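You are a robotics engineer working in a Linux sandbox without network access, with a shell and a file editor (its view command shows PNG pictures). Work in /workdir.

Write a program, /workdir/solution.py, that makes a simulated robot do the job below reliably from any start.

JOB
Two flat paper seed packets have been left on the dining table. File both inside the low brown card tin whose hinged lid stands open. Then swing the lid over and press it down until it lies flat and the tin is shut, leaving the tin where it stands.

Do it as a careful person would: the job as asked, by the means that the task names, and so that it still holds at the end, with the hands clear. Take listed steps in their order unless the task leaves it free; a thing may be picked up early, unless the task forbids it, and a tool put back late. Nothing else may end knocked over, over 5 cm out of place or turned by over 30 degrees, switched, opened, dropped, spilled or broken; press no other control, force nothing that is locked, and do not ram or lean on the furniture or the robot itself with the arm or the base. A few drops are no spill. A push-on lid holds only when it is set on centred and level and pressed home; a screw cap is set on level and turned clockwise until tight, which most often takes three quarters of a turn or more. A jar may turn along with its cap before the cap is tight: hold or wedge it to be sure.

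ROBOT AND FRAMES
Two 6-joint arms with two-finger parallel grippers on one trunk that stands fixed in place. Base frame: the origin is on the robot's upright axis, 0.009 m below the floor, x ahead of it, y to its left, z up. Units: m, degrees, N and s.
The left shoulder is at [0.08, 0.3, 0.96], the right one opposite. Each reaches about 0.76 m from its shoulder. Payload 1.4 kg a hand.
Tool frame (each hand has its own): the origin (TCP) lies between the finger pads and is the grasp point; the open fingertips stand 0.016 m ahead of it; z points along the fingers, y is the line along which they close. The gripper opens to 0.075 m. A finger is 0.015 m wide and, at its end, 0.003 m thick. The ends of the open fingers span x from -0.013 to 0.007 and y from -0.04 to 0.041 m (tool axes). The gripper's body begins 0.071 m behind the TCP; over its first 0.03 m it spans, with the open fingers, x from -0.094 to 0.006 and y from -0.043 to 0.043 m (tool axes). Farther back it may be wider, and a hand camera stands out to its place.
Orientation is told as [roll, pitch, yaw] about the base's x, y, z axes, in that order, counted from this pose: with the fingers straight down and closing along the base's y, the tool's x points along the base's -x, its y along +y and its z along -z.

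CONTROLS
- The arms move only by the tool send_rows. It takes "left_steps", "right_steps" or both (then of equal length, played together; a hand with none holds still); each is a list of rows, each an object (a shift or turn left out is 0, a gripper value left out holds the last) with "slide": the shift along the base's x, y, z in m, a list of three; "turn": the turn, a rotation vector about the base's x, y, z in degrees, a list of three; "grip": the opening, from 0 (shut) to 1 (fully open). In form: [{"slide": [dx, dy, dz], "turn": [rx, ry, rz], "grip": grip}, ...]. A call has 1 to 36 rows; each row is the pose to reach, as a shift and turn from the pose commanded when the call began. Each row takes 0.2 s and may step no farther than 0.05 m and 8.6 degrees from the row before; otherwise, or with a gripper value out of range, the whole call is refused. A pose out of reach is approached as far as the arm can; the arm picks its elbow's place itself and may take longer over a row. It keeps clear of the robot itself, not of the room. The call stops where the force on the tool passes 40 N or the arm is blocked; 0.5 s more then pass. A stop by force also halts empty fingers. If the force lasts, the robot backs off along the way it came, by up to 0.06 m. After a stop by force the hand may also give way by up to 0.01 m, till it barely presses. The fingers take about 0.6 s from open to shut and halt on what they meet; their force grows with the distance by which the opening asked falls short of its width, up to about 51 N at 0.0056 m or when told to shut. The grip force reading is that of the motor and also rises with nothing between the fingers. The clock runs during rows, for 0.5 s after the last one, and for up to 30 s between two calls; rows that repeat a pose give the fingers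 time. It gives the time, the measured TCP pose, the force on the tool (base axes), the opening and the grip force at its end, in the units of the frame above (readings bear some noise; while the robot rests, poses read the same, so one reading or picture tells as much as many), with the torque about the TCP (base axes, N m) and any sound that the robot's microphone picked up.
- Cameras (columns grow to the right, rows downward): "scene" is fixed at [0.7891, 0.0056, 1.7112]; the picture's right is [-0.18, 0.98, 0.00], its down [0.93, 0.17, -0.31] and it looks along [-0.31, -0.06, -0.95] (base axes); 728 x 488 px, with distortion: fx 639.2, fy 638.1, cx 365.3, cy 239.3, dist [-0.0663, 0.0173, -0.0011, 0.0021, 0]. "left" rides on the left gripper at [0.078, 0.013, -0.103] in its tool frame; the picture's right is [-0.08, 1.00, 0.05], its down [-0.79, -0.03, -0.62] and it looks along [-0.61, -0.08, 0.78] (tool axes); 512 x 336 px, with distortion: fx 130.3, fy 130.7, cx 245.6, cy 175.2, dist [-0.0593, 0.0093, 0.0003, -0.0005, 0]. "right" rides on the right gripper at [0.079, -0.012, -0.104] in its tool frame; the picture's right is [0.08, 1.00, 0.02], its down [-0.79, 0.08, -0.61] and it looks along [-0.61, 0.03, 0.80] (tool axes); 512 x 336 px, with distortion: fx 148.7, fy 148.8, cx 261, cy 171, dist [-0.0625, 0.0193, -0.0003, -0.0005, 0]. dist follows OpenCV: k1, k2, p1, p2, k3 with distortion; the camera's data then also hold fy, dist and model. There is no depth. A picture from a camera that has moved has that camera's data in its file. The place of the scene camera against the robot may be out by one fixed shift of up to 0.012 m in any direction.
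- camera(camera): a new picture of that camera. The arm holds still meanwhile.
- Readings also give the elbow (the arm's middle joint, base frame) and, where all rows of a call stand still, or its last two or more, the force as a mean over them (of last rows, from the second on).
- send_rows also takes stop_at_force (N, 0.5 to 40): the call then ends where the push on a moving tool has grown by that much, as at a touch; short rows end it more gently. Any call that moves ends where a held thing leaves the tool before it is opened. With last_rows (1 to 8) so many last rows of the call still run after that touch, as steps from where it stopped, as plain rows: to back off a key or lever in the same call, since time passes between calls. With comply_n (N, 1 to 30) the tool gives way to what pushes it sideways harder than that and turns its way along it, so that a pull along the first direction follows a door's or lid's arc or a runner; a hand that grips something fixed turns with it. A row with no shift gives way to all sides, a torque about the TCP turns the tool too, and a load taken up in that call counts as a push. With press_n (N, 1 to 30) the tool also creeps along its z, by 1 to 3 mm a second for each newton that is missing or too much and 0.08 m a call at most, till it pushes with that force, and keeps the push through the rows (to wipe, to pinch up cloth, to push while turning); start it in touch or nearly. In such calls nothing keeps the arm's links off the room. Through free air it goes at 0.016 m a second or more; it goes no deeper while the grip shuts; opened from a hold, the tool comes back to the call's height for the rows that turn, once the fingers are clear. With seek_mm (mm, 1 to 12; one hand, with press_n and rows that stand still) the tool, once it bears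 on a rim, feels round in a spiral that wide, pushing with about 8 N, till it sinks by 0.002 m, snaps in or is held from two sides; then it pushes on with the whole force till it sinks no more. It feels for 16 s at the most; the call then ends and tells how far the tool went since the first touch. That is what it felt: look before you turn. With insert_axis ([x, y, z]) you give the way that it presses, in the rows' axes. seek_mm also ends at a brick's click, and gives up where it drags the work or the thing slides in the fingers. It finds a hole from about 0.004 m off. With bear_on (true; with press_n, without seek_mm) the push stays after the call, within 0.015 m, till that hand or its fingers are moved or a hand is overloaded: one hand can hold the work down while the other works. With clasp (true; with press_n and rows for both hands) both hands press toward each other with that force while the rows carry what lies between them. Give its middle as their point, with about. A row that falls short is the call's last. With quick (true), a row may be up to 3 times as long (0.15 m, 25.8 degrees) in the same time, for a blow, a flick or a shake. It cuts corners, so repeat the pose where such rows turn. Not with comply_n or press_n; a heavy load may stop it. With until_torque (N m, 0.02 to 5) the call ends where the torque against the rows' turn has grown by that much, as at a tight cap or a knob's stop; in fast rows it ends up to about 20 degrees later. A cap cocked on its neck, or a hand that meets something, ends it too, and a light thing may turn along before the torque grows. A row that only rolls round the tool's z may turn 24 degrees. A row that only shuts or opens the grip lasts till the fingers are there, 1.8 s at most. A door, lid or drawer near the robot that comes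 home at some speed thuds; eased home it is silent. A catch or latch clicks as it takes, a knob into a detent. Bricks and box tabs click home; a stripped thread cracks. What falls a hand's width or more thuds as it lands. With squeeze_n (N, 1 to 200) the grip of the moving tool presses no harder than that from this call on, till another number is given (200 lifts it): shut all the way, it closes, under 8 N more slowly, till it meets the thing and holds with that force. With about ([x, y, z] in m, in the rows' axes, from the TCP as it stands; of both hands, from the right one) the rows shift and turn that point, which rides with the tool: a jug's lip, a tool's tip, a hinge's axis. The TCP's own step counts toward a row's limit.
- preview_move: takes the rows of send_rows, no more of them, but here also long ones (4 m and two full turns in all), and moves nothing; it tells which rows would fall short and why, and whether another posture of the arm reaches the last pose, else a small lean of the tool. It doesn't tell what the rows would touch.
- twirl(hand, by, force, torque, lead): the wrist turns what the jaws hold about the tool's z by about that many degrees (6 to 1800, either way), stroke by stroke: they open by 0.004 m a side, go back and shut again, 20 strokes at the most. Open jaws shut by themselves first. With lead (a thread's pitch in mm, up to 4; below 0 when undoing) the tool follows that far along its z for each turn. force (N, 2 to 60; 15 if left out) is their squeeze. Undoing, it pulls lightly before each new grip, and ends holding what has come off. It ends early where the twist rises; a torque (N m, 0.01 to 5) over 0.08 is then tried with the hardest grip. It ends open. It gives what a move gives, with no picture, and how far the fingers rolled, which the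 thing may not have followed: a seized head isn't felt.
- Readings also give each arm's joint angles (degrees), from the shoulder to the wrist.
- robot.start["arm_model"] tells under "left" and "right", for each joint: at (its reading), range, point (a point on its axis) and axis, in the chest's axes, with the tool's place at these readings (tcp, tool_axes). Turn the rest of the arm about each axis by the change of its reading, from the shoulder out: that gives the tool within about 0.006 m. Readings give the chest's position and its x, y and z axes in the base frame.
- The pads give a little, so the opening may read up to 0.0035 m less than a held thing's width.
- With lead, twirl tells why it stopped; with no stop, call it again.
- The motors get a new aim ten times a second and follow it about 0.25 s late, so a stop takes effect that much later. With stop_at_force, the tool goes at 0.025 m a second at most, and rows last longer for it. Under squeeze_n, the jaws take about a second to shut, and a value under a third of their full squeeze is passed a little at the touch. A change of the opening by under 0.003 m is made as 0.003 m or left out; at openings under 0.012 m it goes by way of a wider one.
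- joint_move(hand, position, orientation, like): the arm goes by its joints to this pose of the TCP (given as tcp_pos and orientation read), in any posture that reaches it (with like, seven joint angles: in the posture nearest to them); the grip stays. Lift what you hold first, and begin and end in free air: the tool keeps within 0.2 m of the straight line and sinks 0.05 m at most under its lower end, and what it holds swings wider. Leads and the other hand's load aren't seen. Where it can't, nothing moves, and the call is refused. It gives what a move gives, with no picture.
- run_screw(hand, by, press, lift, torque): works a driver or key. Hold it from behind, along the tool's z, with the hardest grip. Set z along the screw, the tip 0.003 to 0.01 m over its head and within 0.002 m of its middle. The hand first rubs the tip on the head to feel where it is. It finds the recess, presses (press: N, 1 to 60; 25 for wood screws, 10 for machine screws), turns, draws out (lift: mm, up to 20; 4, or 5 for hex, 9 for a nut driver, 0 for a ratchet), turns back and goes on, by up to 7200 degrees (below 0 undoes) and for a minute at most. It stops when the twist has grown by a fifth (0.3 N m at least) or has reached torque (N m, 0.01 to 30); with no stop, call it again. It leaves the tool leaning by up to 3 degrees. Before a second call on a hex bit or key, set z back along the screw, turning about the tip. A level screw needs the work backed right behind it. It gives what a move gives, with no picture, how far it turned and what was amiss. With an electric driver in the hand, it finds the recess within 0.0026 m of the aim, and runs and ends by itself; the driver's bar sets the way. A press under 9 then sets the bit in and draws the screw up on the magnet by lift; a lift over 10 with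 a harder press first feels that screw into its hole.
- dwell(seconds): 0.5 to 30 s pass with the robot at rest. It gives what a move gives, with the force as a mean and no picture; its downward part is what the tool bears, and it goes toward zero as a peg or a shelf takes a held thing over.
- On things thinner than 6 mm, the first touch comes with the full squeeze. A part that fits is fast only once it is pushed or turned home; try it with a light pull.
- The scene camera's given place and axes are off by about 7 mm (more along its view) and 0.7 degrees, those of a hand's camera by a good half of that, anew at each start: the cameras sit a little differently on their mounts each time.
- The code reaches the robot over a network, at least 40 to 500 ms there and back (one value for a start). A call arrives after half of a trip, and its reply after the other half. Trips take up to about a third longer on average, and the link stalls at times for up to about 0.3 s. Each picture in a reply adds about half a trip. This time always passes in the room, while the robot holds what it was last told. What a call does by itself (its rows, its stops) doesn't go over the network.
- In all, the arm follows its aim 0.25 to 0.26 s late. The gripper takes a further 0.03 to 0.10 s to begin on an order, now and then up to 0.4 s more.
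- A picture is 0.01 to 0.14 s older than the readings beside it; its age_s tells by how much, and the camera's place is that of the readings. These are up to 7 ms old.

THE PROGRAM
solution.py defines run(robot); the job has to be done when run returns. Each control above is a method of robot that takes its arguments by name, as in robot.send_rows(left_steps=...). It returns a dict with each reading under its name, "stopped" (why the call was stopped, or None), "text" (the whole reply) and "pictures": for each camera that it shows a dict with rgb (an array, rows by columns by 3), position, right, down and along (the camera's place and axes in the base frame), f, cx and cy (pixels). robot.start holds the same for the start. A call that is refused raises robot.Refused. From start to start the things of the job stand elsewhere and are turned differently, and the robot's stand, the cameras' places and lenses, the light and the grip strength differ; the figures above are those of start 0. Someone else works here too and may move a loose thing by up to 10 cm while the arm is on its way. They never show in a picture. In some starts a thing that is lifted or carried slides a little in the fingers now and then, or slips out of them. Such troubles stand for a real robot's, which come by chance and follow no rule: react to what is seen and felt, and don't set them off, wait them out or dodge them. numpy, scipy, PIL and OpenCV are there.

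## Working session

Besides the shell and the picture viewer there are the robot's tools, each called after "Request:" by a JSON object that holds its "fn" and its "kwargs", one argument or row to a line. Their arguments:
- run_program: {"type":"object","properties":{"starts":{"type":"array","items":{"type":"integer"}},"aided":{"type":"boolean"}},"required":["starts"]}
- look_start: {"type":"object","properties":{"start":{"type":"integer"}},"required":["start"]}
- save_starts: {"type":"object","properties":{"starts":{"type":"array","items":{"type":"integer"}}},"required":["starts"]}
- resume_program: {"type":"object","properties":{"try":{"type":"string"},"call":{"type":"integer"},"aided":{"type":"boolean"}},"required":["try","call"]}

Start 0 reads:
time: 0.0
left_tcp_pos: [0.3979, 0.2984, 0.8852]
left_orientation: [-0.2, -0.2, -0.5]
left_force: [-0.7, -0.2, 0.6]
left_moment: [0.02, -0.01, 0.01]
left_gripper_width: 0.075
left_gripper_force: 0.1
left_joint angles: [0.2, 26.7, 0.0, 93.2, 59.9, 89.8, -0.2]
left_elbow: [0.1989, 0.299, 1.196]
right_tcp_pos: [0.3952, -0.3031, 0.8841]
right_orientation: [-0.4, 0.3, -0.1]
right_force: [0.0, -1.2, -0.9]
right_moment: [0.02, -0.01, -0.01]
right_gripper_width: 0.075
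right_gripper_force: 0.1
right_joint angles: [-0.3, 26.7, 0.0, 93.5, 60.1, 90.4, -0.2]
right_elbow: [0.1991, -0.3009, 1.1959]
chest position: [0.0001, -0.0002, 0.96]
chest axes: [[1.0, 0.0, 0.0], [0.0, 1.0, 0.0], [0.0, 0.0, 1.0]]
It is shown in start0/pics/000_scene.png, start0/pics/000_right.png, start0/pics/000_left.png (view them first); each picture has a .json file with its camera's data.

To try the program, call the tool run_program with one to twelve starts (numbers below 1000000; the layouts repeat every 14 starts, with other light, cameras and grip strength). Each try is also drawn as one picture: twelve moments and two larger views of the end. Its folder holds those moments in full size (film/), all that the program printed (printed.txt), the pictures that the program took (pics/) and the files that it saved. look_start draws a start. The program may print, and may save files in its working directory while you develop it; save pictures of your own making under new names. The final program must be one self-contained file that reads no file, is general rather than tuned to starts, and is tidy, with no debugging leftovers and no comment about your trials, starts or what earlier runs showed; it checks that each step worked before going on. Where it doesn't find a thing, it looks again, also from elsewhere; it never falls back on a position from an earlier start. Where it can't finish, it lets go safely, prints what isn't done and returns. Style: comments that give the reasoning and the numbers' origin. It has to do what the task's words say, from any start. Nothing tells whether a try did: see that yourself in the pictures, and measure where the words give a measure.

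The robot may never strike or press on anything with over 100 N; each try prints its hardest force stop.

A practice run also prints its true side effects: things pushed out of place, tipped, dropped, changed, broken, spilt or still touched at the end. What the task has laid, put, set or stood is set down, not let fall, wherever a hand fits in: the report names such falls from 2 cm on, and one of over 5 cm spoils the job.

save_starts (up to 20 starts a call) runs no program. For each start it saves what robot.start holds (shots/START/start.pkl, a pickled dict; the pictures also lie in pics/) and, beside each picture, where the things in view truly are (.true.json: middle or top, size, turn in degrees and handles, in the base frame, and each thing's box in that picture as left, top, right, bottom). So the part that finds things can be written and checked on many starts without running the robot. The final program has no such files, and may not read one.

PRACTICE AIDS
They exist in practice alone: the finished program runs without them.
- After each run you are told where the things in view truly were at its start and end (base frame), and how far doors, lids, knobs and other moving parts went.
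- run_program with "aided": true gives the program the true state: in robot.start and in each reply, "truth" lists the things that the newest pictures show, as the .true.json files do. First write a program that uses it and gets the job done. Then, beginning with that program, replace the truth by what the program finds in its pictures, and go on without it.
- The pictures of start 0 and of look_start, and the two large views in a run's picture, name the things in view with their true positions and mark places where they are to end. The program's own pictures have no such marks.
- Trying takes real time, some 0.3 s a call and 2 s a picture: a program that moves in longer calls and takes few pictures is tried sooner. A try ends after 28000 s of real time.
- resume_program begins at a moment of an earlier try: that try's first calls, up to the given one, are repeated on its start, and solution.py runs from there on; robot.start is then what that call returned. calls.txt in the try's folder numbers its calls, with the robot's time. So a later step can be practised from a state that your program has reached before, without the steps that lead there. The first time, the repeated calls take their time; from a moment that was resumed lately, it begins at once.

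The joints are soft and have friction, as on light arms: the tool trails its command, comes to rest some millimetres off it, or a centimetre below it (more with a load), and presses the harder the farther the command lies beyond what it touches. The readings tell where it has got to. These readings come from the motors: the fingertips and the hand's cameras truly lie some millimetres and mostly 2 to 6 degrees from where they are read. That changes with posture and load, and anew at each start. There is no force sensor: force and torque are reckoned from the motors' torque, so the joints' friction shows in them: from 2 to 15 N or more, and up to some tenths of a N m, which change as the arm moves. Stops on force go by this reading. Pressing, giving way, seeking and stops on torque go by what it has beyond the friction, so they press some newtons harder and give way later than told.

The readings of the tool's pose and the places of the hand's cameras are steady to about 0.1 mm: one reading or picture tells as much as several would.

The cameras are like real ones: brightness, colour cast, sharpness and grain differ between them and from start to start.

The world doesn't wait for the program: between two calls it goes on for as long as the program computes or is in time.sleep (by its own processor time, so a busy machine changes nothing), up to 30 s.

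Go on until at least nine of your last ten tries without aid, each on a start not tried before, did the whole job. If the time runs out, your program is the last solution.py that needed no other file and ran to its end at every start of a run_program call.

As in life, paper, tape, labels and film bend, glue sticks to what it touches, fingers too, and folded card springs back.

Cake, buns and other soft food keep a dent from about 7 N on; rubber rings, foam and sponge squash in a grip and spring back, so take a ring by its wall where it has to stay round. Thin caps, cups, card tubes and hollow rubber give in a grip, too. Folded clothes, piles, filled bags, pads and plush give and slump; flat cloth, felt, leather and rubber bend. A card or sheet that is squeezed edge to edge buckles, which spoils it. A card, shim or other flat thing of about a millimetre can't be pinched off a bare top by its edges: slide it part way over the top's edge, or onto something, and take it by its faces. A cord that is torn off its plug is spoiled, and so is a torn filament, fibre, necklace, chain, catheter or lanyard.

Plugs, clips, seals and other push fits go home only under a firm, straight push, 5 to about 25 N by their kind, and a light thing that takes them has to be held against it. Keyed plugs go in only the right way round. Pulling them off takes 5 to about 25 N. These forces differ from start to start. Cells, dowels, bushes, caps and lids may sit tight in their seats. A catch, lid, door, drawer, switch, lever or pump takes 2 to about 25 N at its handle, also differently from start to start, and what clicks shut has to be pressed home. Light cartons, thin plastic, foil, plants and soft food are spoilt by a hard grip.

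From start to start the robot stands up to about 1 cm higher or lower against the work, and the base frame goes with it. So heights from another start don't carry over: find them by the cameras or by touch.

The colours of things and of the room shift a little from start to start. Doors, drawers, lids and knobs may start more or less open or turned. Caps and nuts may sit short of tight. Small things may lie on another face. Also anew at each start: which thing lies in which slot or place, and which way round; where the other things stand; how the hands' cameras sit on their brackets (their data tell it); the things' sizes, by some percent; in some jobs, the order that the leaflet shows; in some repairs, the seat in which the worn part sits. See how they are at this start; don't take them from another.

```bash
cd /workdir; ls -laR . | head -50; cat start0/pics/*.json; python3 -c "import cv2, scipy, numpy; print(cv2.__version__, scipy.__version__, numpy.__version__)"; nproc; free -g
```

```text
.:
total 16
drwxr-xr-x  4 agent agent 4096 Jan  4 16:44 .
drwxr-xr-x 22 root  root  4096 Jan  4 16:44 ..
drwxr-xr-x  2 agent agent 4096 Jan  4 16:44 pics
drwxr-xr-x  3 agent agent 4096 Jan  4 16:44 start0

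./pics:
total 8
drwxr-xr-x 2 agent agent 4096 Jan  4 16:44 .
drwxr-xr-x 4 agent agent 4096 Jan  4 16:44 ..

./start0:
total 12
drwxr-xr-x 3 agent agent 4096 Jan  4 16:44 .
drwxr-xr-x 4 agent agent 4096 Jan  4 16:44 ..
drwxr-xr-x 2 agent agent 4096 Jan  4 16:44 pics

./start0/pics:
total 1028
drwxr-xr-x 2 agent agent   4096 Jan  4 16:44 .
drwxr-xr-x 3 agent agent   4096 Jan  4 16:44 ..
-rw-r--r-- 1 agent agent    278 Jan  1  1970 000_left.json
-rw-r--r-- 1 agent agent 269249 Jan  1  1970 000_left.png
-rw-r--r-- 1 agent agent    278 Jan  1  1970 000_right.json
-rw-r--r-- 1 agent agent 271421 Jan  1  1970 000_right.png
-rw-r--r-- 1 agent agent    277 Jan  1  1970 000_scene.json
-rw-r--r-- 1 agent agent 484490 Jan  1  1970 000_scene.png
{"position": [0.3197, 0.3127, 0.9877], "right": [0.0848, 0.9951, -0.0511], "down": [0.7832, -0.0348, 0.6208], "along": [0.616, -0.0927, -0.7823], "f": 130.3, "cx": 245.6, "cy": 175.2, "fy": 130.7, "dist": [-0.0593, 0.0093, 0.0003, -0.0005, 0], "model": "radial", "age_s": 0.042}{"position": [0.3172, -0.3133, 0.9888], "right": [-0.0826, 0.9961, -0.0309], "down": [0.7954, 0.0846, 0.6002], "along": [0.6005, 0.025, -0.7993], "f": 148.7, "cx": 261.0, "cy": 171.0, "fy": 148.8, "dist": [-0.0625, 0.0193, -0.0003, -0.0005, 0], "model": "radial", "age_s": 0.04}{"position": [0.7891, 0.0056, 1.7112], "right": [-0.1807, 0.9835, 0.0], "down": [0.9339, 0.1716, -0.3135], "along": [-0.3084, -0.0567, -0.9496], "f": 639.2, "cx": 365.3, "cy": 239.3, "fy": 638.1, "dist": [-0.0663, 0.0173, -0.0011, 0.0021, 0], "model": "radial", "age_s": 0.044}4.12.0 1.16.1 2.3.5
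2
               total        used        free      shared  buff/cache   available
Mem:               3           0           3           0           0           3
Swap:              0           0           0
```

View /workdir/start0/pics/000_scene.png

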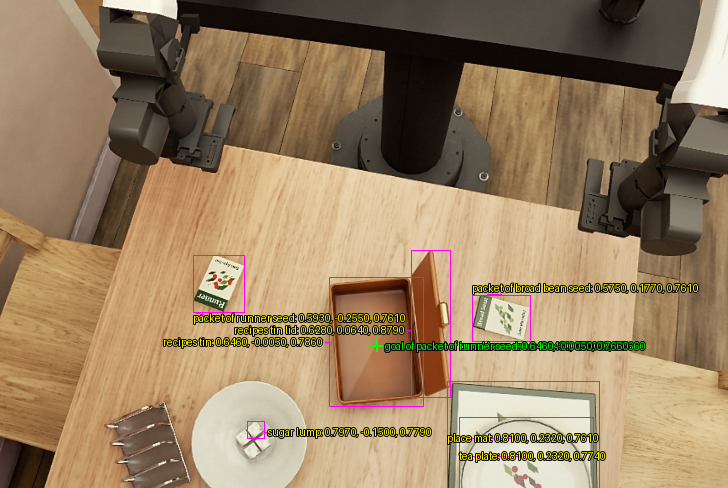

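View /workdir/start0/pics/000_right.png

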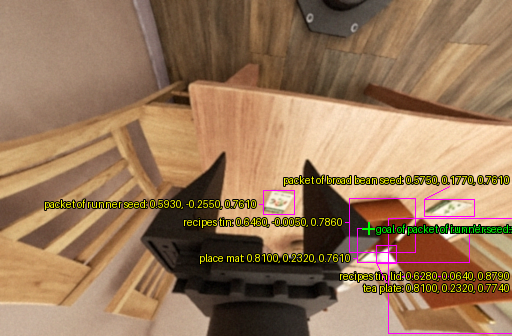

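View /workdir/start0/pics/000_left.png

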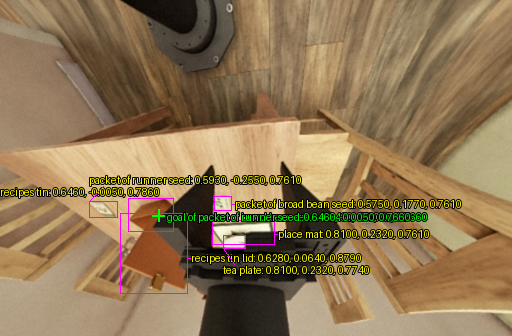

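Request:
{"fn": "save_starts", "kwargs": {
  "starts": [0,1,2,3,4,5,6,7,8,9,10,11,12,13,14,15,16,17,18,19]
}}

```text
shots/0: start.pkl, pics/000_scene.true.json, pics/000_right.true.json, pics/000_left.true.json
shots/1: start.pkl, pics/000_scene.true.json, pics/000_right.true.json, pics/000_left.true.json
shots/2: start.pkl, pics/000_scene.true.json, pics/000_right.true.json, pics/000_left.true.json
shots/3: start.pkl, pics/000_scene.true.json, pics/000_right.true.json, pics/000_left.true.json
shots/4: start.pkl, pics/000_scene.true.json, pics/000_right.true.json, pics/000_left.true.json
shots/5: start.pkl, pics/000_scene.true.json, pics/000_right.true.json, pics/000_left.true.json
shots/6: start.pkl, pics/000_scene.true.json, pics/000_right.true.json, pics/000_left.true.json
shots/7: start.pkl, pics/000_scene.true.json, pics/000_right.true.json, pics/000_left.true.json
shots/8: start.pkl, pics/000_scene.true.json, pics/000_right.true.json, pics/000_left.true.json
shots/9: start.pkl, pics/000_scene.true.json, pics/000_right.true.json, pics/000_left.true.json
shots/10: start.pkl, pics/000_scene.true.json, pics/000_right.true.json, pics/000_left.true.json
shots/11: start.pkl, pics/000_scene.true.json, pics/000_right.true.json, pics/000_left.true.json
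shots/12: start.pkl, pics/000_scene.true.json, pics/000_right.true.json, pics/000_left.true.json
shots/13: start.pkl, pics/000_scene.true.json, pics/000_right.true.json, pics/000_left.true.json
shots/14: start.pkl, pics/000_scene.true.json, pics/000_right.true.json, pics/000_left.true.json
shots/15: start.pkl, pics/000_scene.true.json, pics/000_right.true.json, pics/000_left.true.json
shots/16: start.pkl, pics/000_scene.true.json, pics/000_right.true.json, pics/000_left.true.json
shots/17: start.pkl, pics/000_scene.true.json, pics/000_right.true.json, pics/000_left.true.json
shots/18: start.pkl, pics/000_scene.true.json, pics/000_right.true.json, pics/000_left.true.json
shots/19: start.pkl, pics/000_scene.true.json, pics/000_right.true.json, pics/000_left.true.json
```

```bash
cd /workdir; ls shots/0 shots/0/pics; cat shots/0/pics/000_scene.true.json; echo; python3 -c "
import pickle
d=pickle.load(open('shots/0/start.pkl','rb'))
for k,v in d.items():
    if k=='pictures':
        for c,p in v.items(): print(c,{a:(b if a!='rgb' else b.shape) for a,b in p.items()})
    else: print(k,repr(v))
"
python3 -c "
import cv2,numpy as np
for g in range(4):
    ims=[cv2.imread(f'shots/{i}/pics/000_scene.png') if i<20 else np.zeros((488,728,3),np.uint8) for i in range(g*6,g*6+6)]
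    for k,im in enumerate(ims): cv2.putText(im,str(g*6+k),(10,30),0,1,(0,255,0),2)
    cv2.imwrite(f'pics/m{g}.png',np.vstack([np.hstack(ims[i:i+2]) for i in (0,2,4)]))
"
```

```text
shots/0:
pics
start.pkl

shots/0/pics:
000_left.json
000_left.png
000_left.true.json
000_right.json
000_right.png
000_right.true.json
000_scene.json
000_scene.png
000_scene.true.json
{"time_s": 0.0, "things": [{"name": "packet of broad bean seed", "centre": [0.575, 0.177, 0.761], "size": [0.052, 0.078, 0.005], "yaw": 174.0, "tilt": 0, "foot_top_z": [0.759, 0.764], "box": [472, 295, 530, 341]}, {"name": "recipes tin", "centre": [0.646, -0.005, 0.786], "size": [0.171, 0.118, 0.053], "yaw": 15.0, "tilt": 0, "foot_top_z": [0.759, 0.812], "box": [329, 277, 423, 406]}, {"name": "packet of runner seed", "centre": [0.593, -0.255, 0.761], "size": [0.052, 0.078, 0.005], "yaw": -101.0, "tilt": 0, "foot_top_z": [0.759, 0.764], "box": [193, 255, 244, 312]}, {"name": "recipes tin lid", "centre": [0.628, 0.064, 0.879], "handles": [[0.626, 0.075, 0.941]], "moves": "turns", "axis": [-0.97, -0.25, 0.0], "pivot": [0.631, 0.054, 0.814], "now": 97.4, "shut_open": [0.0, 105.0], "box": [411, 250, 450, 397]}, {"name": "tea plate", "centre": [0.81, 0.232, 0.774], "size": [0.184, 0.175, 0.02], "yaw": -175.0, "tilt": 0, "foot_top_z": [0.764, 0.784], "box": [459, 417, 593, 496]}, {"name": "place mat", "centre": [0.81, 0.232, 0.761], "size": [0.27, 0.21, 0.005], "yaw": -175.0, "tilt": 0, "foot_top_z": [0.759, 0.764], "box": [447, 381, 599, 496]}, {"name": "sugar lump", "centre": [0.797, -0.15, 0.779], "size": [0.017, 0.017, 0.014], "yaw": -42.0, "tilt": 0, "foot_top_z": [0.772, 0.786], "box": [247, 421, 264, 438]}]}
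stopped None
text 'time: 0.0\nleft_tcp_pos: [0.3979, 0.2984, 0.8852]\nleft_orientation: [-0.2, -0.2, -0.5]\nleft_force: [-0.7, -0.2, 0.6]\nleft_moment: [0.02, -0.01, 0.01]\nleft_gripper_width: 0.075\nleft_gripper_force: 0.1\nleft_joint angles: [0.2, 26.7, 0.0, 93.2, 59.9, 89.8, -0.2]\nleft_elbow: [0.1989, 0.299, 1.196]\nright_tcp_pos: [0.3952, -0.3031, 0.8841]\nright_orientation: [-0.4, 0.3, -0.1]\nright_force: [0.0, -1.2, -0.9]\nright_moment: [0.02, -0.01, -0.01]\nright_gripper_width: 0.075\nright_gripper_force: 0.1\nright_joint angles: [-0.3, 26.7, 0.0, 93.5, 60.1, 90.4, -0.2]\nright_elbow: [0.1991, -0.3009, 1.1959]\nchest position: [0.0001, -0.0002, 0.96]\nchest axes: [[1.0, 0.0, 0.0], [0.0, 1.0, 0.0], [0.0, 0.0, 1.0]]'
time 0.0
left_tcp_pos [0.3979, 0.2984, 0.8852]
left_orientation [-0.2, -0.2, -0.5]
left_force [-0.7, -0.2, 0.6]
left_moment [0.02, -0.01, 0.01]
left_gripper_width 0.075
left_gripper_force 0.1
left_joint angles [0.2, 26.7, 0.0, 93.2, 59.9, 89.8, -0.2]
left_elbow [0.1989, 0.299, 1.196]
right_tcp_pos [0.3952, -0.3031, 0.8841]
right_orientation [-0.4, 0.3, -0.1]
right_force [0.0, -1.2, -0.9]
right_moment [0.02, -0.01, -0.01]
right_gripper_width 0.075
right_gripper_force 0.1
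right_joint angles [-0.3, 26.7, 0.0, 93.5, 60.1, 90.4, -0.2]
right_elbow [0.1991, -0.3009, 1.1959]
chest position [0.0001, -0.0002, 0.96]
chest axes [[1.0, 0.0, 0.0], [0.0, 1.0, 0.0], [0.0, 0.0, 1.0]]
scene {'position': array([0.7891, 0.0056, 1.7112]), 'right': array([-0.1807,  0.9835,  0.    ]), 'down': array([ 0.9339,  0.1716, -0.3135]), 'along': array([-0.3084, -0.0567, -0.9496]), 'f': 639.2, 'cx': 365.3, 'cy': 239.3, 'fy': 638.1, 'dist': array([-0.0663,  0.0173, -0.0011,  0.0021,  0.    ]), 'model': 'radial', 'age_s': 0.044, 'rgb': (488, 728, 3)}
right {'position': array([ 0.3172, -0.3133,  0.9888]), 'right': array([-0.0826,  0.9961, -0.0309]), 'down': array([0.7954, 0.0846, 0.6002]), 'along': array([ 0.6005,  0.025 , -0.7993]), 'f': 148.7, 'cx': 261.0, 'cy': 171.0, 'fy': 148.8, 'dist': array([-0.0625,  0.0193, -0.0003, -0.0005,  0.    ]), 'model': 'radial', 'age_s': 0.04, 'rgb': (336, 512, 3)}
left {'position': array([0.3197, 0.3127, 0.9877]), 'right': array([ 0.0848,  0.9951, -0.0511]), 'down': array([ 0.7832, -0.0348,  0.6208]), 'along': array([ 0.616 , -0.0927, -0.7823]), 'f': 130.3, 'cx': 245.6, 'cy': 175.2, 'fy': 130.7, 'dist': array([-0.0593,  0.0093,  0.0003, -0.0005,  0.    ]), 'model': 'radial', 'age_s': 0.042, 'rgb': (336, 512, 3)}
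arm_model {'left': {'at': [0.24, 26.72, 0.0, 93.21, 59.87, 89.8, -0.23], 'range': [[-148.0, 173.0], [-88.0, 118.0], [0.0, 0.0], [2.0, 175.0], [-88.0, 88.0], [2.0, 178.0], [-118.0, 118.0]], 'point': [[0.06, 0.3, -0.0409], [0.08, 0.2999, 0.0], [0.08, 0.2999, 0.0], [0.1987, 0.2994, 0.2358], [0.4409, 0.2984, 0.1656], [0.4807, 0.2982, 0.0917], [0.4413, 0.2983, 0.0563]], 'axis': [[0.0, 0.0, -1.0], [0.0042, 1.0, 0.0], [0.0, 0.0, 0.0], [0.0042, 1.0, 0.0], [0.0042, 1.0, 0.0], [1.0, -0.0042, 0.0035], [-0.0035, 0.0036, 1.0]], 'slides': [False, False, False, False, False, False, False], 'tcp': [0.3978, 0.2982, -0.0749], 'tool_axes': [[-1.0, 0.0081, -0.0036], [0.0081, 1.0, -0.0036], [0.0035, -0.0036, -1.0]]}, 'right': {'at': [-0.32, 26.73, 0.0, 93.5, 60.1, 90.36, -0.24], 'range': [[-148.0, 173.0], [-88.0, 118.0], [0.0, 0.0], [2.0, 175.0], [-88.0, 88.0], [2.0, 178.0], [-118.0, 118.0]], 'point': [[0.06, -0.3, -0.0409], [0.08, -0.3001, 0.0], [0.08, -0.3001, 0.0], [0.1988, -0.3008, 0.2358], [0.4406, -0.3021, 0.1643], [0.4797, -0.3023, 0.09], [0.44, -0.3023, 0.055]], 'axis': [[0.0, 0.0, 1.0], [0.0056, 1.0, 0.0], [0.0, 0.0, 0.0], [0.0056, 1.0, 0.0], [0.0056, 1.0, 0.0], [-1.0, 0.0056, 0.0059], [-0.0059, -0.0063, -1.0]], 'slides': [False, False, False, False, False, False, False], 'tcp': [0.3952, -0.3031, -0.0758], 'tool_axes': [[-1.0, 0.0014, 0.0059], [0.0013, 1.0, -0.0063], [-0.0059, -0.0063, -1.0]]}}
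```

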